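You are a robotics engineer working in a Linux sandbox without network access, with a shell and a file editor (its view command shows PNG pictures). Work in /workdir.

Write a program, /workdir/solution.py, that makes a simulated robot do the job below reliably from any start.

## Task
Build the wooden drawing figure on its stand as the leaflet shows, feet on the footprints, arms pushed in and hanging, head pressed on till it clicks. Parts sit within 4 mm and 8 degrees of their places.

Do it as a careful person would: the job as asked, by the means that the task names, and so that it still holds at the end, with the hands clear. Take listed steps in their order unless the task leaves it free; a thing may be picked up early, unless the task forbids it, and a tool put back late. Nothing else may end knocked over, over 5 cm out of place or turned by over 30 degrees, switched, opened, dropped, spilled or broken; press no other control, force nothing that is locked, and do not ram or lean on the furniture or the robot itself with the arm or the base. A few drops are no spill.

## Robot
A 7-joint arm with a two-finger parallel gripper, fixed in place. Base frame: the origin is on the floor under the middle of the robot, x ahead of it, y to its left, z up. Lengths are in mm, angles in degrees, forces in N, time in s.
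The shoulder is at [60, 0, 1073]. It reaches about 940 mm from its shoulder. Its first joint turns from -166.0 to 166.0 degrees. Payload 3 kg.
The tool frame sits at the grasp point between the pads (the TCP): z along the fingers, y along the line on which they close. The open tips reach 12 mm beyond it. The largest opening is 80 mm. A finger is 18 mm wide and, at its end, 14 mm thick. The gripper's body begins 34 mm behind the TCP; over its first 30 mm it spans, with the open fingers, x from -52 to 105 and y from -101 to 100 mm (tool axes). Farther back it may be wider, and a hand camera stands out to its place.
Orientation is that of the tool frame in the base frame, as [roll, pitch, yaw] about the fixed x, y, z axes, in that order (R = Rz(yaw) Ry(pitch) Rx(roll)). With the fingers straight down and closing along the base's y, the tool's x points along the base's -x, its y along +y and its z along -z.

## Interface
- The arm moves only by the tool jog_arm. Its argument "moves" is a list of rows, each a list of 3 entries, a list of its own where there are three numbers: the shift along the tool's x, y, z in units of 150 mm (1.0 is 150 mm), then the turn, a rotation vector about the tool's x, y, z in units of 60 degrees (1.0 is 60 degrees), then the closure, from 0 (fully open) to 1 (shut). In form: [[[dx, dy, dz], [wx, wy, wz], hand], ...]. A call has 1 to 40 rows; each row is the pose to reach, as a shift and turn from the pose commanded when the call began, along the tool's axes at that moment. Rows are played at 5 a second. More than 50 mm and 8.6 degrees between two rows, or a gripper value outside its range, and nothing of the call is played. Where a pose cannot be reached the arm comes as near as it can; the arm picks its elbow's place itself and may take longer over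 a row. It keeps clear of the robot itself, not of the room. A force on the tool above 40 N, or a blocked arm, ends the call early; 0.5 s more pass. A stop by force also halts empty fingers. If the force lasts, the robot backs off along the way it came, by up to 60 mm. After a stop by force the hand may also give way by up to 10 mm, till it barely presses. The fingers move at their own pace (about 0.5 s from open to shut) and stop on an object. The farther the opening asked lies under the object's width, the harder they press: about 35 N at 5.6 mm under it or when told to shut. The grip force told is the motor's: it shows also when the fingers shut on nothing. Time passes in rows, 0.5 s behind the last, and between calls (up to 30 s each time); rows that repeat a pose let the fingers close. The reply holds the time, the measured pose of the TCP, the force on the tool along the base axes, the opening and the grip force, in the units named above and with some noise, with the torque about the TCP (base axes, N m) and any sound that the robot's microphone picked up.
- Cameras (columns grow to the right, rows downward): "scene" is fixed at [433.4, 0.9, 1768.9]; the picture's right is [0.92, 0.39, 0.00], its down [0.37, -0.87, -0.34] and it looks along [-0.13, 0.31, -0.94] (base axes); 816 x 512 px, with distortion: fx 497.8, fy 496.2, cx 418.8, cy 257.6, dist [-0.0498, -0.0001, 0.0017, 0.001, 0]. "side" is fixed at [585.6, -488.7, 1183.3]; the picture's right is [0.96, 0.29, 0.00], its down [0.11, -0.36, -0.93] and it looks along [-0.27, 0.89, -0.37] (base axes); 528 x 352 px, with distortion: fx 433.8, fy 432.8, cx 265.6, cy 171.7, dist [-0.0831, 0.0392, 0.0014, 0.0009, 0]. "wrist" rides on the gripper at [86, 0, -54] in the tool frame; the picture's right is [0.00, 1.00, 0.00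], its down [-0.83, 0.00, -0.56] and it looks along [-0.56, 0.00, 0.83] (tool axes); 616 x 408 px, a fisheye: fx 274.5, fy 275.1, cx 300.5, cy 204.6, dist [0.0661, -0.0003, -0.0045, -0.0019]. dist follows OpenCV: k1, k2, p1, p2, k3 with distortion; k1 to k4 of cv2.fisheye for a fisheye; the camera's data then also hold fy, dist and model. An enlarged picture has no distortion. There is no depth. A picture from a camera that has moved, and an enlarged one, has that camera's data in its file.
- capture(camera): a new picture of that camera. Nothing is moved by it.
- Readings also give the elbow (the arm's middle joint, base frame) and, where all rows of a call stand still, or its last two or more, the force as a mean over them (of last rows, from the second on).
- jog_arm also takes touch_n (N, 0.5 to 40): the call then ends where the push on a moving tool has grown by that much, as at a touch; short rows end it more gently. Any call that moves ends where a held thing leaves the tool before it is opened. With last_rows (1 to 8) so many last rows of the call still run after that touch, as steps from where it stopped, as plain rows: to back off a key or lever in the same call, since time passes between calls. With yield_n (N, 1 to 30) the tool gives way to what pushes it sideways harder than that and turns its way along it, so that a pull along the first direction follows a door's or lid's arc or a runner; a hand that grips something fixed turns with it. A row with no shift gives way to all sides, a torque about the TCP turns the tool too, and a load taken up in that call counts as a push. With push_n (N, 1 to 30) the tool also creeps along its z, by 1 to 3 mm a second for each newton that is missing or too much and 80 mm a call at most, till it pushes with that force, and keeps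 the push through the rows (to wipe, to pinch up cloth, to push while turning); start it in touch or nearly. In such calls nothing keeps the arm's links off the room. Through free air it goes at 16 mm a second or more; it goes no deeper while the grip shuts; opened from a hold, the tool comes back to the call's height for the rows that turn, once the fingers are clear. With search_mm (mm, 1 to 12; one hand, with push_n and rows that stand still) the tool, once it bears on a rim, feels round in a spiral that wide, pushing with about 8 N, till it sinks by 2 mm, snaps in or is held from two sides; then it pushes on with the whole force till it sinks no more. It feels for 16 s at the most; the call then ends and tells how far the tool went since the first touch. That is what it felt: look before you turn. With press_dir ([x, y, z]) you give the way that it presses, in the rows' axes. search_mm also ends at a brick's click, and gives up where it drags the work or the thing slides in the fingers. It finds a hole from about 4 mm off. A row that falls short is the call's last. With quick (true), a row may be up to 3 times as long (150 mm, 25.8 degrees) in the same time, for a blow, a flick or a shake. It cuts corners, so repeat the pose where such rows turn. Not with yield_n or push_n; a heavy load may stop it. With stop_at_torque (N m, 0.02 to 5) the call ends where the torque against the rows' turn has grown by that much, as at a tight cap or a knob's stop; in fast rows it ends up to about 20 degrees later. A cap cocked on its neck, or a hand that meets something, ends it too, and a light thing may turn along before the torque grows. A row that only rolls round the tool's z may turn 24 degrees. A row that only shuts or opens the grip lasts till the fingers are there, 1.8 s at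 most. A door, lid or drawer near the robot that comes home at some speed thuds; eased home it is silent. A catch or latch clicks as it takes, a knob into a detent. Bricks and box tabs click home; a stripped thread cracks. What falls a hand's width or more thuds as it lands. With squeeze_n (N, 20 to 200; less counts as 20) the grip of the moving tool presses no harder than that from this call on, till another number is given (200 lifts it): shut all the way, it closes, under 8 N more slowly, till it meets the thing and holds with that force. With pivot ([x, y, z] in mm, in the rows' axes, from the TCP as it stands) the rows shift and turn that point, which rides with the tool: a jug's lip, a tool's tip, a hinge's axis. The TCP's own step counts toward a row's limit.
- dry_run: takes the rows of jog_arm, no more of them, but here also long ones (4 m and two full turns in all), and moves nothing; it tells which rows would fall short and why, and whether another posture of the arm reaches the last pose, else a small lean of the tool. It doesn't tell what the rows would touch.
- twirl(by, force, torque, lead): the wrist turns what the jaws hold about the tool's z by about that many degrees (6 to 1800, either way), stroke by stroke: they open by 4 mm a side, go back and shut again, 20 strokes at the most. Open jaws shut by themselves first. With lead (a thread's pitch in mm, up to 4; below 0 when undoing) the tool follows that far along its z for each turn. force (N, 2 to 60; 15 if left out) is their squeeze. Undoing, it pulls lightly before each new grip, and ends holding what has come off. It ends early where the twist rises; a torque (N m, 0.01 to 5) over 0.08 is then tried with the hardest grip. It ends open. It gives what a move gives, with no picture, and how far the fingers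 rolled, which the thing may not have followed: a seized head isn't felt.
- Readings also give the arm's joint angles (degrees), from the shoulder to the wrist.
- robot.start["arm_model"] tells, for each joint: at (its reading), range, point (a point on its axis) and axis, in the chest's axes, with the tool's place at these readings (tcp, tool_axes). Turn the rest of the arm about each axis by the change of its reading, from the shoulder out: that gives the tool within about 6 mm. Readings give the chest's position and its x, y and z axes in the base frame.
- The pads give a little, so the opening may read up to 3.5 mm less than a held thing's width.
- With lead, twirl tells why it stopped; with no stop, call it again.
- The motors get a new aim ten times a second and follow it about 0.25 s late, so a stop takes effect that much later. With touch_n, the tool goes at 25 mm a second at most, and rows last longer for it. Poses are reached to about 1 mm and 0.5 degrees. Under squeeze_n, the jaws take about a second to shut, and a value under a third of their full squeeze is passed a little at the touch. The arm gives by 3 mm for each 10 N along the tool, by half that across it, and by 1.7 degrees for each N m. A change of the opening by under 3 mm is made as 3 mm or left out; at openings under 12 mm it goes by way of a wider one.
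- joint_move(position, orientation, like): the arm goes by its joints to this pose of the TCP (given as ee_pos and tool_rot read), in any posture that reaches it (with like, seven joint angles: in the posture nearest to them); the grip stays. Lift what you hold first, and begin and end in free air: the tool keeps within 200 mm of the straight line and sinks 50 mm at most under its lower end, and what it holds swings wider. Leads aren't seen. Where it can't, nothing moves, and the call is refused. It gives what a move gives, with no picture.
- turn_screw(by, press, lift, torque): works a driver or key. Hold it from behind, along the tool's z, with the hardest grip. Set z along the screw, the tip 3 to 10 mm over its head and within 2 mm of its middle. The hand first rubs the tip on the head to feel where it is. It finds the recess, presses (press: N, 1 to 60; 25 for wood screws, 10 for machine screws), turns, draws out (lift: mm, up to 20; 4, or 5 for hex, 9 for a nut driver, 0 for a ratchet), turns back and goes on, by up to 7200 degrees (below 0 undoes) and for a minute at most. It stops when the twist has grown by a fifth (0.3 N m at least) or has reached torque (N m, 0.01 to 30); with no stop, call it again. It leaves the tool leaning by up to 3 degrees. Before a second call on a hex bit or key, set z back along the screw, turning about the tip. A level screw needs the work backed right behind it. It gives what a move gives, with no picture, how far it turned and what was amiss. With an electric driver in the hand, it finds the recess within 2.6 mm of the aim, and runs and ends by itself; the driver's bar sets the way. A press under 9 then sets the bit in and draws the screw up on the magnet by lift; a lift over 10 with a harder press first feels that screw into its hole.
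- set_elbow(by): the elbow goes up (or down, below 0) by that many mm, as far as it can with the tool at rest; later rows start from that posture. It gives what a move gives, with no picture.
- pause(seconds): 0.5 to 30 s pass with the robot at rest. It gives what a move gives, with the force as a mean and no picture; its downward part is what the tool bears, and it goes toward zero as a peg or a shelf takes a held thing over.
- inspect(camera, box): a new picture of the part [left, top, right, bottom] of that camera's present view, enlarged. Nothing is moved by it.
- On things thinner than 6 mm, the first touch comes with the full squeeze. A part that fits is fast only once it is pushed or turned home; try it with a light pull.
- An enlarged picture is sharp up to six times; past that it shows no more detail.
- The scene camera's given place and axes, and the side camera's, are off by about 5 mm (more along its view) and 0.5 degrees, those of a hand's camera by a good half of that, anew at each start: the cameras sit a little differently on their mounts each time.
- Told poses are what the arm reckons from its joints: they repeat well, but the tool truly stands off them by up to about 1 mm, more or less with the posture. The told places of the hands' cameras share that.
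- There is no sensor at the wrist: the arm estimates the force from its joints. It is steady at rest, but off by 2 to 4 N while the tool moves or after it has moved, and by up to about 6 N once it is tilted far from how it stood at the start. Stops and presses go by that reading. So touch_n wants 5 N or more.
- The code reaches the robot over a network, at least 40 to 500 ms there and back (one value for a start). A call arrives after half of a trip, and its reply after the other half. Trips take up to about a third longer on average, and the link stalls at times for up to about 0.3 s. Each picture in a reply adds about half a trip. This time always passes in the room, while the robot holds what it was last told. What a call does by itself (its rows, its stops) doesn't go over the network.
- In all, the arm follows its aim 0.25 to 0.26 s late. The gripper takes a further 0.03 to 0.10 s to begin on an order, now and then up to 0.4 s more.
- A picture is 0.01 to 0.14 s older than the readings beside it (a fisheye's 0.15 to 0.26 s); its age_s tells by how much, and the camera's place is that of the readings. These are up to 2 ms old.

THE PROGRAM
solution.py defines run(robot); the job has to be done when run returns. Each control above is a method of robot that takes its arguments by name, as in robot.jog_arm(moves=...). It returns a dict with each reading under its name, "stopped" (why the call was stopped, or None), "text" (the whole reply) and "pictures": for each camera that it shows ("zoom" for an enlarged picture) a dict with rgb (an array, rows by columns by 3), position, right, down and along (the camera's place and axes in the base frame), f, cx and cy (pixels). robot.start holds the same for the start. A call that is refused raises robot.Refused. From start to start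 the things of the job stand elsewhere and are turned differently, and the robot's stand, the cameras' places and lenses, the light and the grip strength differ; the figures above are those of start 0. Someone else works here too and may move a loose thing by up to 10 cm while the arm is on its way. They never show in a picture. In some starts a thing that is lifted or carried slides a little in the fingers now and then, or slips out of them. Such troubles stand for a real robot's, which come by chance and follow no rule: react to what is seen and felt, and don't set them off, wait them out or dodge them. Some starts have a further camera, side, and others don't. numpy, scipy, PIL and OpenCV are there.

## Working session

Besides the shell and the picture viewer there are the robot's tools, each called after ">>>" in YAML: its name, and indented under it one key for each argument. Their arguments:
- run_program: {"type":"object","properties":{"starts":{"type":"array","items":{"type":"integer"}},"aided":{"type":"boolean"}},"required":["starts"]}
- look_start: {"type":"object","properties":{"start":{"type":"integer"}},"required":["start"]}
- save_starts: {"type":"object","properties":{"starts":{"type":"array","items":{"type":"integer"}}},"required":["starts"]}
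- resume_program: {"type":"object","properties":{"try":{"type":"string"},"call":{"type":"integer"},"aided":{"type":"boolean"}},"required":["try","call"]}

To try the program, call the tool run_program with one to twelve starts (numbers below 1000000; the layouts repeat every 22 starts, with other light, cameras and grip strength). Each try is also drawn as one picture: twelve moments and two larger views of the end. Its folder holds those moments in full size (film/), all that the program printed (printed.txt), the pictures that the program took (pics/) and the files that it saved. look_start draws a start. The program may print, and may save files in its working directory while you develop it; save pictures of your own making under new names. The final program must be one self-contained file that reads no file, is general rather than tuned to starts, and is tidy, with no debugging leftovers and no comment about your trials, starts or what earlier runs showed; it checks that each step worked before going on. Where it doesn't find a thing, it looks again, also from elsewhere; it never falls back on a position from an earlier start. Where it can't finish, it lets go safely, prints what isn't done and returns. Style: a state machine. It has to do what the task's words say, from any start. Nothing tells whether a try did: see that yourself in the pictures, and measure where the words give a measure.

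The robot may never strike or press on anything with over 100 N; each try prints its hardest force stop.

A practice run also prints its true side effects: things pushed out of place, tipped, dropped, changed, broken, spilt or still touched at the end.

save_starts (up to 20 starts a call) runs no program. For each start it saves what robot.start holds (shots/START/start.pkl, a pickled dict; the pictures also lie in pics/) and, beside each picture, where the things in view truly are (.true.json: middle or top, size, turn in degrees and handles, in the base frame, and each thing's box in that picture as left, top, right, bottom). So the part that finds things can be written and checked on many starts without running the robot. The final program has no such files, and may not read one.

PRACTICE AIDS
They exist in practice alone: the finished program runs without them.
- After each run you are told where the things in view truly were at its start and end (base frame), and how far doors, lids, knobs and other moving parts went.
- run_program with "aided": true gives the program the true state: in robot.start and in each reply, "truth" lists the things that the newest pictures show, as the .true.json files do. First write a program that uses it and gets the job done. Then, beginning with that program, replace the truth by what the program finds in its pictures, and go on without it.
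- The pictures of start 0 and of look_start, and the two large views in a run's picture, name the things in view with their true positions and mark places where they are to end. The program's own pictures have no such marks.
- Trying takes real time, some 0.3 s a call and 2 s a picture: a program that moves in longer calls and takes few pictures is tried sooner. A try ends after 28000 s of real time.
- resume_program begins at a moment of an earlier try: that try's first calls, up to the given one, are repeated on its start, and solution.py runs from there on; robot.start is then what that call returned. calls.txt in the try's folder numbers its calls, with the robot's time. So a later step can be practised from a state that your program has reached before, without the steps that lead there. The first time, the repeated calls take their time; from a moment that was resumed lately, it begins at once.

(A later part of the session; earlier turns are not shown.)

```bash
cd /workdir && cat src/h_job.py | sed -n 1,300p
```

```text
# ---------------------------------------------------------------------------------------------------- the job

class Job:
    """The state machine. A state does one step, checks it and returns the next state; trouble leads to `recover`."""

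    def __init__(self, robot):
        self.robot, self.hand, self.room = robot, Hand(robot), Room()
        self.pilot, self.chain = Pilot(self.hand, self.room), self.hand.chain
        self.plan = None
        self.zones, self.way_back = [], []
        self.at_figure = self.clicked = False
        self.counts = Counter()

    def run(self):
        state = self.find_stand
        while state:
            try:
                state = state()
            except Trouble as trouble:
                print(f"{state.__name__}: {trouble}")
                state = self.after_trouble(state)

    def count(self, event):
        """Counts an event at this stage of the figure, and tells how often it came before."""
        self.counts[event, len(self.room.built)] += 1
        return self.counts[event, len(self.room.built)] - 1

    def so_far(self, event):
        return self.counts[event, len(self.room.built)]

    def facing(self, point):
        """The azimuth from which to look at a point: from the robot, and from a little elsewhere after setbacks."""
        return azimuth_of(-point) + (0, 12, -12)[self.so_far("setback") % 3]

    def look_again(self, point):
        """Notes that the place round a point, or the board there, is to be surveyed."""
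        near = [board.T[:3, 3] for board in self.room.boards if np.linalg.norm(board.T[:2, 3] - point[:2]) < 110]
        centre = near[0] if near else np.r_[point[:2], self.room.table_height + 9]
        if all(np.linalg.norm(centre - zone) > 100 for zone in self.zones):
            self.zones.append(centre)

    def tool_at_goal(self, out=0.0):
        """The tool pose that has the held part so many mm short of its goal."""
        return moved(self.plan.goal.T @ invert(self.hand.load.T), self.plan.goal.out * out)

    # ------------------------------------------------------------------------------------------------ finding

    def find_stand(self):
        hand, room = self.hand, self.room
        hand.slide(moved(hand.at, Z * max(0, START_HEIGHT - hand.at[2, 3])))
        azimuth = (None, 20, 70, -30, 120, -80)[self.count("look round") % 6]
        views = []
        if azimuth is not None:
            spot = 480 * heading(azimuth) + Z * room.table_height
            views = self.pilot.views(spot + lathe((0, 420)), (azimuth + 180, 72, 500))
        for view in views + [View(self.robot.capture(camera="scene")["pictures"]["scene"], np.ones(3))]:
            centre = view.on_plane(view.centre[None], room.table_height)[0]
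            room.stand = find_stand([view], room.table_height, centre, 600)
            if room.stand:
                return self.map_table
        raise Trouble("the stand is not in sight")

    def map_table(self):
        """Finds the leaflet, the boards and the table's edge, and how the hand camera sits on its mount."""
        room, centre = self.room, self.room.stand.T[:3, 3]
        facing, wide = self.facing(centre), []
        for aside in (-250, 0, 250):
            spot = centre + heading(facing + 90) * aside
            wide += self.pilot.views(spot + lathe((0, 420)), (facing - aside / 10, 72, 500))
        stand = wide and find_stand(wide, room.table_height, centre, 150)
        leaflet = stand and find_leaflet(wide, room.table_height, centre)
        if not leaflet:
            raise Trouble("the stand and the leaflet are not both in sight")
        room.stand, room.leaflet, centre = stand, leaflet, stand.T[:3, 3]
        sights = ((0, 85, 300), (110, 65, 230), (50, 60, 200), (0, 45, 200), (-100, 60, 210), (-50, 80, 240))
        close = self.pilot.views(centre + lathe((0, 75)), *[(facing + a, e, d) for a, e, d in sights])
        mount, fit = fit_mount(close + wide, stand.T)
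        if fit.support < 0.8 or len(close) < 4:
            raise Trouble("the footprints do not show clearly")
        self.hand.mount, room.stand.T, room.table_height = mount, fit.T, fit.T[2, 3] + stand.shape.low[2]
        room.leaflet = find_leaflet(wide, room.table_height, centre) or leaflet
        room.boards = find_boards(wide, room.table_height, centre, 520, room.leaflet)
        room.table = TableTop(wide, room.table_height, centre, room.boards + [room.stand])
        for board in sorted(room.boards, key=lambda board: -board.T[:3, 3] @ room.leaflet.T[:3, 0]):
            self.look_again(board.T[:3, 3])
        return self.choose

    def survey(self):
        """Finds the things round the next place on the list, from five sides."""
        room, centre = self.room, self.zones.pop(0)
        sights = [(self.facing(centre) + a, e, 450) for a, e in ((-75, 58), (-20, 52), (0, 85), (30, 55), (85, 60))]
        views = self.pilot.views(centre + lathe((-15, 215), (45, 215)), *sights)
        if len(views) < 3:
            raise Trouble("a place on the table cannot be seen from enough sides")
        for board in find_boards(views, room.table_height, centre, 110, room.leaflet):
            room.boards = [board] + [b for b in room.boards if np.linalg.norm(b.middle - board.middle) > 200]
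            room.hanger = find_hanger(views, board) or room.hanger
        wanted = [slot.kind for slot in SLOTS.values() if slot.name not in room.built]
        found, strays = find_parts(views, room, centre, 290, wanted)
        for part in room.loose:
            if (np.linalg.norm(part.middle - centre) > 200 and all(overlap(part, other) < 0.1 for other in found)
                    and sum(other.kind == part.kind for other in found) < wanted.count(part.kind)):
                found.append(part)
        room.loose = found
        room.clutter = np.vstack([room.clutter[np.linalg.norm(room.clutter - centre, axis=1) > 290],
                                  strays[np.linalg.norm(strays - centre, axis=1) < 220]])
        return self.choose

    def search(self):
        """Picks the next place to look for a missing part: the boards, the stand, then the rest of the table."""
        room = self.room
        spots = apply(room.leaflet.T, grid((-175, 175, -600, 600), (-120, -330), (9,)))
        spots = spots[(room.table.depth(spots) > -60) & (np.linalg.norm(spots[:, :2], axis=1) < 900)]
        places = [thing.T[:3, 3] for thing in [room.stand] + room.boards] + list(spots)
        searches = self.count("search")
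        if searches >= 2 * len(places):
            return self.finish
        self.look_again(places[searches % len(places)])
        return self.survey

    def find_figure(self):
        """Finds the stand again, with all that is built on it."""
        room, centre = self.room, self.room.stand.T[:3, 3]
        sights = [(self.facing(centre) + a, e, 520) for a, e in ((-50, 60), (0, 75), (50, 60))]
        views = self.pilot.views(centre + lathe((0, 190), (150, 150)), *sights)
        T = find_figure(views, room) if views else None
        if T is None:
            raise Trouble("the stand is not in sight")
        change = T @ invert(room.stand.T)
        if np.linalg.norm((T - room.stand.T)[:3, 3]) > 2.5 or angle_between(T[:3, 0], room.stand.T[:3, 0]) > 3:
            for thing in [room.stand, *room.built.values()]:
                thing.T = change @ thing.T
        self.at_figure = False
        return self.replan if self.hand.load else self.check

    # ------------------------------------------------------------------------------------------------ taking

    def wants_touch_up(self, slot):
        """Whether a built part is too far off its seat; a leg that carries other parts is left alone for longer."""
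        if slot.kind == "head" and not self.clicked:
            return True
        carries = any(slot.name in SLOTS[name].carriers for name in self.room.built)
        most_spin = 2.5 if slot.kind != "lower leg" else 6 if carries else 4
        return not self.room.sits_within(slot, 3 if carries else 2.2, most_spin)

    def choose(self):
        """Plans the next move: a touch-up of a built part, else the next part in the leaflet's order."""
        room, slots = self.room, self.room.open_slots()
        if self.zones:
            return self.survey
        for slot in (SLOTS[name] for name in room.built):
            if self.wants_touch_up(slot) and self.count(f"touch up the {slot.name}") < 3:
                if slot.kind == "head":
                    return self.press_head
                self.plan = plan_touch_up(room, self.chain, slot)
                if self.plan:
                    return self.approach
        if not slots:
            return self.finish
        parts = [part for part in room.loose if part.kind == slots[0].kind]
        if not parts:
            return self.search
        self.plan = plan_step(room, self.chain, slots)
        if not self.plan and self.count("detour") < 4:
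            self.plan = plan_detour(room, self.chain, slots[0].kind)
        if not self.plan:
            self.look_again(parts[0].middle)
            raise Trouble(f"the {slots[0].kind} cannot be gripped where it is")
        return self.approach

    def locate(self, part, views):
        slot = self.plan.goal.slot
        loose = part in self.room.loose
        fit = measure_loose(views, self.room, part) if loose else measure_built(views, self.room, slot, False)
        if fit.support < (0.5 if loose else LEAST_SUPPORT):
            self.look_again(part.middle)
            raise Trouble(f"the {part.kind} is not where it was")
        if not loose:
            self.plan.goal.T = moved(self.plan.goal.T, (fit.T - part.T)[:3, 3])
        part.T = fit.T

    def approach(self):
        """Comes up to the part with open jaws, and measures it on the way."""
        hand, room, part, grip = self.hand, self.room, self.plan.part, self.plan.grip
        hand.set_gap(grip.opening)
        if not self.pilot.travel(approach(grip.on(part), grip.overhead)[-1], like=grip.q):
            raise Trouble(f"there is no clear way to the {part.kind}")
        views = [hand.photograph(part.middle + lathe((0, 130)))]
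        if part in room.loose:
            self.locate(part, views)
            if shows_strays(views[0], room) and not self.count("strays"):
                self.look_again(part.middle)
                raise Trouble("something has been moved")
        self.way_back = [hand.at]
        hand.slide(backed(grip.on(part), LAST_LOOK))
        self.locate(part, views + [hand.photograph(part.corners)])
        return self.take

    def take(self):
        """Grips the part, and lifts it out unless it is only to be touched up."""
        hand, room, part, grip = self.hand, self.room, self.plan.part, self.plan.grip
        tool = grip.on(part)
        tool = moved(tool, Z * max(0, -0.7 - room.headroom(apply(tool, np.vstack(hand_pieces(grip.opening)))).min()))
        if Clearance(room, self.chain, part).of_hand(approach(tool, False)[:3], grip.opening).min() < -2.5:
            raise Trouble(f"there is less room round the {part.kind} than it seemed")
        self.way_back.append(backed(tool, LAST_LOOK))
        hand.slide(backed(tool, LAST_LOOK))
        if hand.slide(backed(tool, 10), 5, touch=10) or hand.slide(tool, 2.5, touch=10):
            if np.linalg.norm((hand.at - tool)[:3, 3]) > 2.5:
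                self.look_again(part.middle)
                raise Trouble(f"the fingers met something on the way to the {part.kind}")
            hand.slide(backed(hand.at, 1))
        hold = invert(hand.at) @ turn(Z, grip.twist, tool[:3, 3]) @ part.T
        hand.set_gap(0)
        if not max(grip.width - 5, EMPTY_GAP) < hand.gap < max(grip.width + 3, grip.opening - 16):
            self.look_again(part.middle)
            raise Trouble(f"the jaws did not close on the {part.kind}")
        hand.load = Thing(part.kind, hold)
        if part not in room.loose:
            return self.set_right
        room.loose.remove(part)
        self.way_back = [moved(tool, by) for by in self.plan.exit[::-1]]
        self.go_back()
        return self.carry

    # ------------------------------------------------------------------------------------------------ joining

    def carry(self):
        if not self.pilot.travel(self.tool_at_goal(self.plan.goal.standoff), like=self.plan.q):
            raise Trouble("there is no clear way to the part's place")
        return self.check_hold

    def measure_hold(self):
        """Measures the part in the jaws, and tells how far it is from where it was thought to be."""
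        hand = self.hand
        view, part = hand.photograph(hand.carried().corners, of_load=True), hand.carried()
        fit = measure_held(view, self.room, hand.at, part)
        if fit.support < LEAST_SUPPORT:
            raise Trouble(f"the {part.kind} cannot be made out in the jaws")
        hand.load.T = invert(hand.at) @ fit.T
        return np.linalg.norm(hand.carried().corners - part.corners, axis=1).max()

    def plans_as_held(self, goals, slack):
        grip = replace(self.plan.grip, T=invert(self.hand.load.T))
        return Planner(self.room, self.chain, self.plan.part, slack).placings([grip], goals)

    def check_hold(self):
        """Measures the part in the jaws, and whether the hand still has room at its goal."""
        self.measure_hold()
        if not self.plans_as_held([self.plan.goal], 2):
            return self.replan
        self.hand.slide(self.tool_at_goal(self.plan.goal.standoff))
        return self.align if self.plan.goal.slot else self.set_down

    def replan(self):
        """Finds a goal for the part as it is held; after several tries, a place to put it down for a new grip."""
        room, plans = self.room, []
        if self.count("replan") % 4 < 3 and self.so_far("setback") <= MOST_SETBACKS:
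            slots = [slot for slot in room.open_slots() if slot.kind == self.hand.load.kind]
            plans = self.plans_as_held([goal for slot in slots for goal in slot_goals(room, slot)], 1)
        plans = plans or self.plans_as_held(rest_goals(room, self.plan.part), 1)
        if not plans or self.so_far("replan") > 3 * MOST_SETBACKS:
            return self.finish
        self.plan = plans[0]
        return self.carry

    def sights(self, target, height, count):
        """Poses round the way in, so far short of the goal, from which the camera sees most of the target."""
        hub, clearance = self.tool_at_goal(height), Clearance(self.room, self.chain)
        asides = [0 * Z] + [aside for far in (30, 45) for aside in ring(self.plan.goal.out, far, 12)]
        spots = np.array([moved(hub, aside) for aside in asides])
        merit, chosen = share_in_sight(spots, target, self.hand.gap, self.hand.load.pieces), []
        for i in np.argsort(np.linalg.norm(asides, axis=1) / 300 - merit):
            apart = all(np.linalg.norm((spots[i] - other)[:3, 3]) > 45 for other in chosen)
            if merit[i] > 0.2 and len(chosen) < count and apart and self.pilot.can_slide(clearance, hub, spots[i], 3):
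                chosen.append(spots[i])
        return hub, chosen

    def measure_seat(self, views):
        """Measures what the held part goes onto, and moves the goal along."""
        room, goal = self.room, self.plan.goal
        for name in goal.slot.carriers or [None]:
            fit = measure_built(views, room, SLOTS[name], False) if name else measure_footprints(views, room)
            if fit.support < LEAST_SUPPORT:
                raise Trouble(f"the {name or 'stand'} is not where it was")
            (room.built[name] if name else room.stand).T = fit.T
        goal.T = room.seat(goal.slot) @ turn(goal.slot.axis, goal.spin)

    def align(self):
        """Looks past the held part at its seat, from afar and then from near by."""
        hand, room, goal = self.hand, self.room, self.plan.goal
        target = np.vstack([room.built[name].skin for name in goal.slot.carriers] or
                           [apply(room.stand.T, points) for points in FOOTPRINTS])
        near = some(target[np.linalg.norm(target - goal.T[:3, 3], axis=1) < 60], 150)
        self.at_figure, self.way_back, views = True, [hand.at], []
        for height, count in ((goal.standoff, 1), (goal.slot.travel + 12, 2)):
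            hub, spots = self.sights(near, height, count)
            hand.slide(hub)
```

```bash
cd /workdir && cat src/h_job.py | sed -n 300,560p
```

```text
            hand.slide(hub)
            self.way_back[1:] = [hub]
            for spot in spots:
                hand.slide(spot)
                views.append(hand.photograph(target))
                if spot is spots[-1] and count > 1:
                    self.measure_hold()
                hand.slide(hub)
            if views:
                self.measure_seat(views)
        if not views:
            raise Trouble("the part's seat cannot be seen")
        return self.push_in if goal.slot.kind == "arm" else self.set_on

    def tool_at_joint(self, by):
        """The tool pose, with the attitude that it has now, that has the held part's joint at its goal, shifted."""
        hand, goal = self.hand, self.plan.goal
        return moved(hand.at, apply(goal.T, goal.slot.joint) + by - apply(hand.carried().T, goal.slot.joint))

    def tries_at_peg(self):
        """Brings the part just short of its peg or hole, first at the measured place and then all round it, starting
        along the camera's line of sight; gives the tool's seated pose for each try."""
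        hand, goal = self.hand, self.plan.goal
        across = axes(goal.out, (hand.at @ CAMERA - goal.T)[:3, 3])
        for hop in [0 * Z] + [across @ heading(angle) * 2 for angle in (0, 180, 60, 240, 120, 300)]:
            hand.slide(moved(self.tool_at_goal(goal.slot.travel + 12), hop), 10)
            if hop.any() and self.measure_hold() > 3.5:
                raise Trouble(f"the {goal.slot.name} has slid in the jaws")
            for out in (7.5, 3):
                hand.slide(self.tool_at_joint(hop + goal.out * (goal.slot.travel + out)), 2.5)
            yield self.tool_at_joint(hop)
            hand.slide(self.tool_at_joint(hop + goal.out * (goal.slot.travel + 5)), 3)
        raise Trouble(f"the {goal.slot.name} missed its peg")

    def press(self, seated, force):
        """Goes down till this force is felt, and tells how far above its seated pose the tool is then."""
        if not self.hand.slide(moved(seated, -Z * (4 + 0.5 * force)), 2, touch=force):
            raise Trouble("nothing was felt where the seat should be")
        return (self.hand.at - seated)[2, 3]

    def set_on(self):
        """Lowers the part onto its peg. The head stays half way down, to be pressed on later."""
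        goal = self.plan.goal
        for seated in self.tries_at_peg():
            height = self.press(seated, 7)
            if height < goal.slot.travel - 3:
                break
        if goal.slot.kind == "head":
            goal.T, self.clicked = moved(goal.T, Z * height), False
        elif height > 2.5:
            self.press(seated, 14)
        return self.release

    def press_head(self):
        """Presses on the head's crown with the shut fingertips till it clicks."""
        hand, room, slot = self.hand, self.room, SLOTS["head"]
        head = room.built["head"]
        crown = apply(head.T, Z * (head.shape.high[2] + FINGER_REACH))
        tools = np.array([pose(crown + 35 * Z, axes(-Z, heading(azimuth))) for azimuth in range(0, 360, 30)])
        strain = self.chain.postures(tools, lambda q: np.zeros(len(q)))[1]
        hand.set_gap(1)
        if not self.pilot.travel(*tools[np.argsort(strain)]):
            raise Trouble("there is no clear way to the head")
        self.at_figure, self.way_back = True, [hand.at]
        fit = measure_built([hand.photograph(head.corners)], room, slot)
        if fit.support < LEAST_SUPPORT or np.linalg.norm((fit.T - head.T)[:3, 3]) > 6:
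            raise Trouble("the head is not where it was")
        touching = pose(crown, hand.at[:3, :3])
        hand.slide(moved(touching, 5 * Z), 10)
        for force in (24, 30):
            hand.slide(moved(touching, -Z * (room.misfit(slot)[0] + 0.5 * force)), 1, touch=force)
            self.clicked |= "snap" in hand.heard or "click" in hand.heard
            if self.clicked:
                break
        self.go_back()
        return self.check

    def lean(self):
        """How far the chest stands back from the arm that is put in."""
        chest = self.room.built["chest block"]
        fit = measure_lean(self.hand.photograph(chest.corners), self.room)
        if fit.support < LEAST_SUPPORT:
            raise Trouble("the chest cannot be watched from here")
        return (chest.middle - Thing(chest.kind, fit.T).middle) @ self.plan.goal.out

    def tool_at_depth(self, depth):
        """The tool pose, straight on from the present one, that has the held arm's peg so deep in its hole."""
        out, at = self.plan.goal.out, self.hand.at
        return moved(at, out * ((self.tool_at_joint(out * (self.plan.goal.slot.travel - depth)) - at)[:3, 3] @ out))

    def ease_in(self, depth, upright):
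        """Takes the peg to this depth, then dips and lifts it till the chest has slipped back over it to `upright`.
        Tells how far the chest still stands back."""
        tool, out = self.tool_at_depth(depth), self.plan.goal.out
        pivot = (tool @ self.hand.load.T)[:3, 3] + 13 * out
        for lift in (0, -1.7, -3.4, 0.8, 2.5, 4.2, 2.5, 0.8, -0.8, -2.5, 0):
            self.hand.slide(turn(np.cross(Z, out), lift, pivot) @ tool, 1, touch=8)
            lean = self.lean() - upright
            if lean < 1.2:
                break
        return lean

    def push_in(self):
        """Works an arm's peg into the chest. The figure gives way too lightly to be felt, so it is watched.
        A peg that has entered is never drawn out again: it would take the chest along."""
        goal, part = self.plan.goal, self.plan.part
        for _ in self.tries_at_peg():
            upright = self.lean()
            if self.ease_in(5.5, upright) < 2.2:
                break
        self.room.built[goal.slot.name], part.T = part, goal.T
        for depth in (10.5, 15):
            lean = self.ease_in(depth, upright)
            if lean > 4:
                self.hand.slide(self.tool_at_depth(depth - lean), 1, touch=8)
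                return self.release
        return self.seat_arm(self.tool_at_depth(goal.slot.travel))

    def seat_arm(self, seated):
        """Wiggles an arm a little past its seat, and turns the chest by it till that faces squarely ahead."""
        hand, goal, chest = self.hand, self.plan.goal, self.room.built["chest block"]
        twist = self.room.misfit(SLOTS["chest block"])[1]
        square = turn(Z, -twist, chest.T[:3, 3])
        way = line(hand.at, moved(seated, goal.out * -2.5), 0.5)[-32:]
        hand.trace([moved(tool, Z * math.sin(i * math.pi / 4)) for i, tool in enumerate(way)], touch=8)
        if abs(twist) > 2:
            hand.slide(turn(Z, -math.copysign(TWIST_PLAY, twist), chest.T[:3, 3]) @ square @ seated, 2, touch=8)
        hand.slide(square @ seated, 2, touch=8)
        goal.T, chest.T = square @ goal.T, square @ chest.T
        return self.release

    def set_right(self):
        """Turns a built part to its place and pushes it home."""
        hand, goal = self.hand, self.plan.goal
        seated = self.tool_at_goal()
        hand.slide(moved(seated, goal.out * max(0, (hand.carried().T - goal.T)[:3, 3] @ goal.out)), 3, touch=12)
        if goal.slot.kind == "arm":
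            return self.seat_arm(seated)
        self.press(seated, 7)
        return self.release

    def set_down(self):
        self.way_back = [self.hand.at]
        self.hand.slide(self.tool_at_goal(8), 10, touch=10)
        self.hand.slide(self.tool_at_goal(-4), 1.5, touch=6)
        return self.release

    def release(self):
        hand, room, goal = self.hand, self.room, self.plan.goal
        if goal.slot:
            room.built[goal.slot.name] = Thing(goal.slot.kind, goal.T @ turn(goal.slot.axis, -goal.spin))
        else:
            room.loose.append(hand.carried())
            self.look_again(goal.T[:3, 3])
        self.way_back = [backed(hand.at, BACK_OFF)]
        hand.set_gap(max(self.plan.grip.width, hand.gap) + RELEASE_PLAY)
        hand.wait(1)
        self.go_back()
        if self.so_far("setback") > MOST_SETBACKS:
            return self.finish
        return self.check if goal.slot else self.choose

    def check(self):
        """Measures the built parts from two or three corners. One that is missed at two looks counts as loose."""
        room, centre = self.room, self.room.stand.T[:3, 3]
        self.at_figure = True
        if room.built:
            points = np.vstack([part.corners for part in room.built.values()])
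            corners = azimuth_of(room.stand.T[:3, 0]) + np.arange(45, 360, 90)
            corners = sorted(corners, key=lambda a: angle_between(heading(a), heading(self.facing(centre))))
            has_arm = any(part.kind == "arm" for part in room.built.values())
            distance, elevation = 200 + 0.45 * np.ptp(points[:, 2]), 35 + 8 * (self.so_far("setback") % 2)
            levels = np.arange(centre[2] + 50, points[:, 2].max() + 30, 110)
            bands = [points[np.abs(points[:, 2] - level) < 60] for level in levels]
            bands = [band for band in bands if len(band)]
            views = self.pilot.views(points, *[(a, elevation, distance) for a in corners[:2 + has_arm]], details=bands)
            if len(views) < 2 * len(bands):
                raise Trouble("the figure cannot be seen from enough sides")
            fits = {name: measure_built(views, room, SLOTS[name]) for name in room.built}
            missing = [name for name, fit in fits.items() if fit.support < LEAST_SUPPORT and fit.seen > 20]
            if missing and self.count("missing") % 2 == 0:
                raise Trouble(f"the {missing[0]} is not to be seen in its place")
            for name, fit in fits.items():
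                room.built[name].T = fit.T
                if name in missing or any(carrier not in room.built for carrier in SLOTS[name].carriers):
                    del room.built[name]
                    self.look_again(centre)
        self.at_figure = False
        return self.choose

    # ------------------------------------------------------------------------------------------------ trouble

    def after_trouble(self, state):
        """Notes the tool pose that went wrong, and picks the state that deals with it."""
        if state in (self.approach, self.take):
            self.room.shunned.append(self.plan.grip.on(self.plan.part))
        elif self.hand.load:
            self.room.shunned.append(self.tool_at_goal())
        setbacks = self.count("setback")
        if setbacks < MOST_SETBACKS or self.hand.load and setbacks < MOST_SETBACKS + 3:
            return self.recover
        return self.finish if setbacks < MOST_SETBACKS + 5 else None

    def go_back(self):
        """Takes the hand back into free air."""
        while self.way_back:
            self.hand.slide(self.way_back.pop(), 15)

    def recover(self):
        """Gets the hand clear, then goes on from what it holds and from a new look at the place."""
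        hand, room = self.hand, self.room
        if not room.table:
            return self.find_stand
        if hand.load:
            hand.wait(1)
        if hand.load and self.plan.part in room.built.values():
            return self.release
        if hand.closure == 1 and not hand.load:
            self.look_again(hand.at[:3, 3])
            if hand.gap > EMPTY_GAP:
                hand.set_gap(max(self.plan.grip.opening, hand.gap + 5))
            slot = self.plan.goal.slot
            if self.at_figure and slot and slot.name not in room.built:
                room.built[slot.name] = Thing(slot.kind, room.seat(slot))
        self.go_back()
        if not hand.load:
            hand.set_gap(80 if hand.closure == 1 else hand.gap)
        if self.at_figure:
            return self.find_figure
        return self.replan if hand.load else self.choose

    def finish(self):
        """Lets go of what is still held, gets clear, and tells what is not done."""
        hand, room = self.hand, self.room
        self.go_back()
        if hand.load:
            ground = room.ground(hand.at[None, :3, 3])[0]
            hand.slide(moved(hand.at, Z * (ground - hand.carried().corners[:, 2].min() - 4)), 10, touch=6)
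            self.way_back = [backed(hand.at, BACK_OFF)]
            hand.set_gap(hand.gap + RELEASE_PLAY)
            self.go_back()
        self.pilot.travel(moved(hand.at, Z * 60))
        return None

    def report(self):
        faults = []
        for name, slot in SLOTS.items():
            if name not in self.room.built:
                faults.append(f"the {name} is not on the figure")
            elif not self.room.sits_within(slot, 4, 8):
                faults.append(f"the {name} does not sit right")
            elif slot.kind == "head" and not self.clicked:
                faults.append("the head has not clicked")
        print("Not done: " + "; ".join(faults) + "." if faults else "The figure is built.")


def run(robot):
    job = Job(robot)
    job.run()
    job.report()
```

```bash
cd /workdir && cat src/g_plan.py
```

```text
# ---------------------------------------------------------------------------------------------------- planning

@dataclass(eq=False)
class Grip:
    """A way to take a part: the tool's pose in the part's frame, the width held, the opening and the arm's posture.

    With a `twist` the jaws come askew and turn a lying part square as they close. With `overhead` the hand comes
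    down from above rather than along its fingers.
    """
    T: np.ndarray
    width: float
    opening: float
    cost: float = 0
    twist: float = 0
    overhead: bool = False
    q: np.ndarray = None

    def on(self, part):
        """The tool's pose at which the jaws close."""
        tool = part.T @ self.T
        return turn(Z, self.twist, tool[:3, 3]) @ tool if self.twist else tool


@dataclass(eq=False)
class Goal:
    """Where a part is to go: into a slot, turned by `spin` about its peg, or (with no slot) to rest at T.

    `watched` are groups of points that the hand camera should have in sight there.
    """
    T: np.ndarray
    cost: float = 0
    slot: Slot = None
    spin: float = 0
    standoff: float = 50
    watched: tuple = ()

    @property
    def out(self):
        return self.T[:3, :3] @ self.slot.axis if self.slot else Z


@dataclass(eq=False)
class Plan:
    """How a part gets to its goal: the grip, the shifts that lift it out, and the arm's posture at the goal."""
    part: Thing
    grip: Grip
    goal: Goal
    q: np.ndarray
    cost: float
    exit: list = ()


def lean_of(tools):
    return np.degrees(np.arccos(np.clip(-tools[..., 2, 2], -1, 1)))


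def approach(tools, overhead):
    """The poses that lead to a grip, from the grip outwards."""
    near = [backed(tools, back) for back in (0, 20, LAST_LOOK)]
    return near + [moved(near[-1], Z * far) if overhead else backed(near[-1], far) for far in (25, 50, 75, 100)]


def blindness(grips, goal):
    """For each grip, the cost of what the hand camera would not see of the goal's watched points."""
    tools, gap = goal.T @ np.array([grip.T for grip in grips]), np.mean([grip.width for grip in grips])
    shares = np.reshape([share_in_sight(tools, points, gap) for points in goal.watched], (-1, len(grips)))
    return 4 * ramp(shares, 0.8, 0.3).sum(0)


def slot_goals(room, slot):
    """The ways in which a part can go into a slot. An arm is best let go when it nearly hangs."""
    seat = room.seat(slot)
    if slot.kind == "arm":
        spins = np.outer((0, 10, 17, 25, 35, 45, 60, 75, 90), (1, -1)).ravel()[1:]
        watched = apply(seat, np.vstack(SHAPES["arm"].pieces[:2])[::13]), some(room.built["chest block"].skin, 40)
        return [Goal(seat @ turn(slot.axis, spin), abs(spin) / 40, slot, spin, 70, watched) for spin in spins]
    spins = range(0, 360, 15 if slot.kind in ROUND else 360 if slot.kind == "lower leg" else 180)
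    top = max([part.corners[:, 2].max() for part in room.built.values()] + [seat[2, 3] + slot.travel])
    return [Goal(seat @ turn(slot.axis, spin), 0, slot, spin, top - seat[2, 3] + 35) for spin in spins]


def rest_goals(room, part):
    """Free, level places to put a part down, best standing, else the way it lay."""
    spots = np.column_stack([grid(*[np.arange(-600, 601, 25)] * 2) + room.stand.T[:2, 3], np.zeros(49 ** 2)])
    spots[:, 2] = room.ground(spots)
    reach = part.shape.radius if part.kind == "arm" else 40
    level = np.ptp(room.ground(spots[:, None] + lathe((0, reach))[::5]), axis=1) < 1
    handy = np.abs(np.linalg.norm(spots[:, :2], axis=1) - 550) < 150
    safe = (room.table.depth(spots) > 80) & (room.table.smooth_round(spots) > 0.6 * reach)
    spots = spots[level & handy & safe & (room.headroom(spots + 200 * Z) > 190)]
    space = cKDTree(room.obstacles(part)[:, :2]).query(spots[:, :2])[0]
    merit = np.minimum(space, 140) - 0.1 * np.linalg.norm(spots - part.middle, axis=1)
    merit[space < reach + 15] = -np.inf
    attitudes = [(part.T[:3, :3], 1.5)] + [(np.eye(3), 0)] * (part.kind not in ("head", "arm"))
    goals = []
    while len(goals) < 60 and np.isfinite(merit).any():
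        spot = spots[merit.argmax()]
        for R, cost in attitudes:
            T = pose(R=R)
            T = moved(T, -np.r_[apply(T, part.shape.middle)[:2], apply(T, part.shape.corners)[:, 2].min()])
            goals += [Goal(moved(H @ T, spot), cost + (140 - merit.max()) / 50) for H in headings(0, 30)]
        merit[np.linalg.norm(spots - spot, axis=1) < 90] = -np.inf
    return goals


class Planner:
    """Chooses how to grip a part so that the hand is clear of all things both where it takes it and where it goes."""

    def __init__(self, room, chain, part, slack=0.0):
        self.room, self.chain, self.part, self.slack = room, chain, part, slack
        self.clearance, self.skin = Clearance(room, chain, without=part), Cloud(part.shape.skin)

    def price(self, ways, comfort):
        """The cost and the posture for candidates whose hand passes these (tool poses, gaps); the first is the end."""
        space = np.full(len(ways[0][0]), 99.0)
        for tools, gaps in ways:
            rows = space >= 0
            space[rows] = np.minimum(space[rows], self.clearance.of_hand(tools[rows], gaps[rows]) + self.slack)
        cost, postures = np.full(len(space), np.inf), np.zeros((len(space), 7))
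        rows = np.flatnonzero(space >= 0)
        if len(rows):
            q, strain = self.chain.postures(ways[0][0][rows], lambda q: 9 * ramp(self.clearance.of_links(q), 25, 0))
            for tools, _ in ways[::2]:
                passed, reached = self.chain.solve(tools[rows], q, ease=False, steps=10)
                roomy = np.minimum(passed - self.chain.low, self.chain.high - passed).min(1) > 7
                strain[~reached | ~roomy | (self.clearance.of_links(passed) < 5)] = np.inf
            cost[rows], postures[rows] = 0.3 * strain + ramp(space[rows], comfort, 0) ** 2, q
        for failed in self.room.shunned:
            cost += ramp(np.linalg.norm((ways[0][0] - failed)[:, :3] * [60, 60, 60, 1], axis=(1, 2)), 50, 10)
        return cost, postures

    def candidates(self, twists):
        """All grips with about level jaws, from above or from the side, the cheapest first."""
        part, grips = self.part, []
        leans, depths = np.arange(-130, 131, 10), (3, 5.5, 8)
        tips = np.array([turn(Y, lean) @ pose(R=axes(-Z, X)) @ shift(z=-depth) for lean in leans for depth in depths])
        shallow = np.tile([0.05, 0, 0.25], len(leans))
        end_on = 0.5 * ramp(np.abs(np.repeat(leans, len(depths)) + 58), 35, 15)
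        for site in GRIP_SITES[part.kind]:
            hand = np.vstack(hand_pieces(site.width + 9))
            for spin in site.spins or azimuth_of(part.T[2, :3]) + np.arange(0, 360, 15):
                poses = shift(z=site.height) @ turn(Z, spin) @ turn(X, site.skew) @ tips
                tools = part.T @ poses
                roll, lean = np.abs(tools[:, 2, 1]), lean_of(tools)
                costs = site.cost + shallow + end_on + (lean / 60) ** 2 + 2 * roll
                rows = np.flatnonzero((roll < 0.4) & (lean < 95))
                rows = rows[self.room.headroom(apply(tools[rows], hand)).min(1) >= 0]
                for twist in twists:
                    span = round((site.width + 22 * abs(heading(twist)[1])) / heading(twist)[0])
                    grips += [Grip(poses[i], site.width, span + play, costs[i] + cost + abs(twist) / 30, twist)
                              for i in rows for play, cost in ((16, 0), (9, 0.5))]
        return sorted(grips, key=lambda grip: grip.cost)

    def suits(self, grip):
        """Whether the hand meets the part with its pads alone."""
        entry = invert(self.part.T) @ grip.on(self.part)
        checks = [(grip.T, grip.width + RELEASE_PLAY)] + [(entry, grip.opening)] * bool(grip.twist)
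        return (all(self.skin.from_hand([backed(T, back) for back in (0, 12, 25)], gap, 0.6).min() >= 0
                    for T, gap in checks) and self.skin.from_hand(grip.T, grip.width + 1.5, 0).min() >= 0)

    def grips(self, enough=70, twists=(0,)):
        """Grips that the hand can get to."""
        candidates, found = self.candidates(twists), []
        for first in range(0, len(candidates), 150):
            batch = np.array(candidates[first:first + 150])
            tools, gaps = np.array([g.on(self.part) for g in batch]), np.array([g.opening for g in batch])
            rows = np.flatnonzero(self.clearance.of_hand(tools, gaps) >= 0)
            rows = rows[np.array([self.suits(grip) for grip in batch[rows]], bool)]
            for overhead in (False, True):
                costs, postures = self.price([(way, gaps[rows]) for way in approach(tools[rows], overhead)], 14)
                found += [replace(grip, cost=grip.cost + cost, overhead=overhead, q=q)
                          for grip, cost, q in zip(batch[rows], costs, postures) if np.isfinite(cost)]
                rows = rows[np.isinf(costs)]
            if len(found) >= enough:
                break
        return found

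    def placings(self, grips, goals, enough=25):
        """Plans that take the part with one of the grips to one of the goals, the cheapest first."""
        pairs = [(grip, goal) for grip in grips for goal in goals]
        if not pairs:
            return []
        tools = np.array([goal.T @ grip.T for grip, goal in pairs])
        costs = np.array([grip.cost + goal.cost for grip, goal in pairs]) + (lean_of(tools) / 70) ** 2
        costs += np.transpose([blindness(grips, goal) for goal in goals]).ravel()
        order = [i for i in np.argsort(costs) if lean_of(tools[i]) < 100]
        plans = []
        for first in range(0, len(order), 100):
            rows = order[first:first + 100]
            ends, widths = tools[rows], np.array([pairs[i][0].width for i in rows])
            lifts = np.array([pose(pairs[i][1].out * pairs[i][1].standoff) - np.eye(4) for i in rows])
            ways = [(backed(ends, back), widths + RELEASE_PLAY) for back in (0, 20, 45, 60, BACK_OFF)]
            ways += [(ends + lifts * share, widths) for share in (0.12, 0.3, 0.6, 1)]
            plans += [Plan(self.part, *pairs[i], q, costs[i] + cost)
                      for i, cost, q in zip(rows, *self.price(ways, 5)) if np.isfinite(cost)]
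            if len(plans) >= enough:
                break
        return sorted(plans, key=lambda plan: plan.cost)

    def exit(self, grip):
        """Shifts that take the gripped part from its place into free air, round what is above it; or None."""
        start, hold, shape = grip.on(self.part), invert(grip.T), self.part.shape
        turning = [turn(Z, grip.twist * share, start[:3, 3]) @ self.part.T for share in np.linspace(0, 1, 6)]
        space = self.clearance.of_load(turning, shape)
        least = min(2, space[0] - 1)
        asides = [0 * X] + [heading(azimuth) * far for far in (40, 90) for azimuth in range(0, 360, 45)]
        for aside in asides if space.min() >= least else ():
            corners = [0 * Z, 20 * Z, 20 * Z + aside]
            way = np.concatenate([line(moved(start, a), moved(start, b)) for a, b in zip(corners, corners[1:])])
            tools = np.concatenate([way, [moved(way[-1], Z * z) for z in range(30, 181, 10)]])
            hand, load = self.clearance.of_hand(tools, grip.width), self.clearance.of_load(tools @ hold, shape)
            if hand.min() >= 0 and load.min() >= least:
                tight = np.flatnonzero(np.minimum(hand, load)[len(way):] < TRANSIT_MARGIN)
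                shifts = corners[1:] * bool(aside.any()) + [corners[-1] + Z * (40 + 10 * max(tight, default=-1))]
                poses = [moved(start, by) for by in shifts]
                if self.chain.solve(poses, [grip.q] * len(poses), ease=False, steps=15)[1].all():
                    return shifts
        return None

    def carry(self, grips, goals):
        """The cheapest plan that lifts the part and takes it to one of the goals; or None."""
        while plans := self.placings(grips, goals):
            for plan in plans:
                if plan.grip in grips:
                    plan.exit = self.exit(plan.grip)
                    if plan.exit:
                        return plan
                    grips = [grip for grip in grips if grip is not plan.grip]
        return None


def plan_step(room, chain, slots, look_ahead=True):
    """The plan for the next of these slots; of a pair, the one that also leaves a good way for the other part."""
    parts = [part for part in room.loose if part.kind == slots[0].kind]
    options = []
    for part in parts:
        planner = Planner(room, chain, part)
        grips = planner.grips()
        options += [plan for plan in (planner.carry(grips, slot_goals(room, slot)) for slot in slots) if plan]
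    if look_ahead and len(slots) > 1 and len(parts) > 1:
        for plan in options:
            others = [slot for slot in slots if slot is not plan.goal.slot]
            second = plan_step(room.with_built(plan.part, plan.goal.slot), chain, others, False)
            plan.cost += second.cost if second else 20
    return min(options, key=lambda plan: plan.cost, default=None)


def plan_detour(room, chain, kind):
    """A plan that puts a part of this kind, or else one that is in its way, where it is easier to take; or None."""
    wanted = [part for part in room.loose if part.kind == kind]
    distances = {part: min(np.linalg.norm(part.middle - other.middle) for other in wanted) for part in room.loose}
    for part in sorted(room.loose, key=distances.get):
        if distances[part] < 140:
            planner = Planner(room, chain, part)
            lying_rod = part.kind in ("arm", "thigh", "lower leg") and abs(part.T[2, 2]) < 0.5
            twists = (0, 15, -15, 30, -30, 45, -45) if lying_rod else (0,)
            plan = planner.carry(planner.grips(25, twists), rest_goals(room, part))
            if plan:
                return plan
    return None


def plan_touch_up(room, chain, slot):
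    """A plan that takes a built part where it sits and sets it right; or None. An arm serves to turn the chest."""
    arms = [arm for arm in STEPS[-1] if arm.name in room.built and slot.name in arm.carriers]
    for handle in arms + [slot]:
        planner = Planner(room, chain, room.built[handle.name])
        plans = planner.placings(planner.grips(120), [Goal(room.seat(handle), slot=handle, standoff=0)])
        if plans:
            return plans[0]
    return None
```

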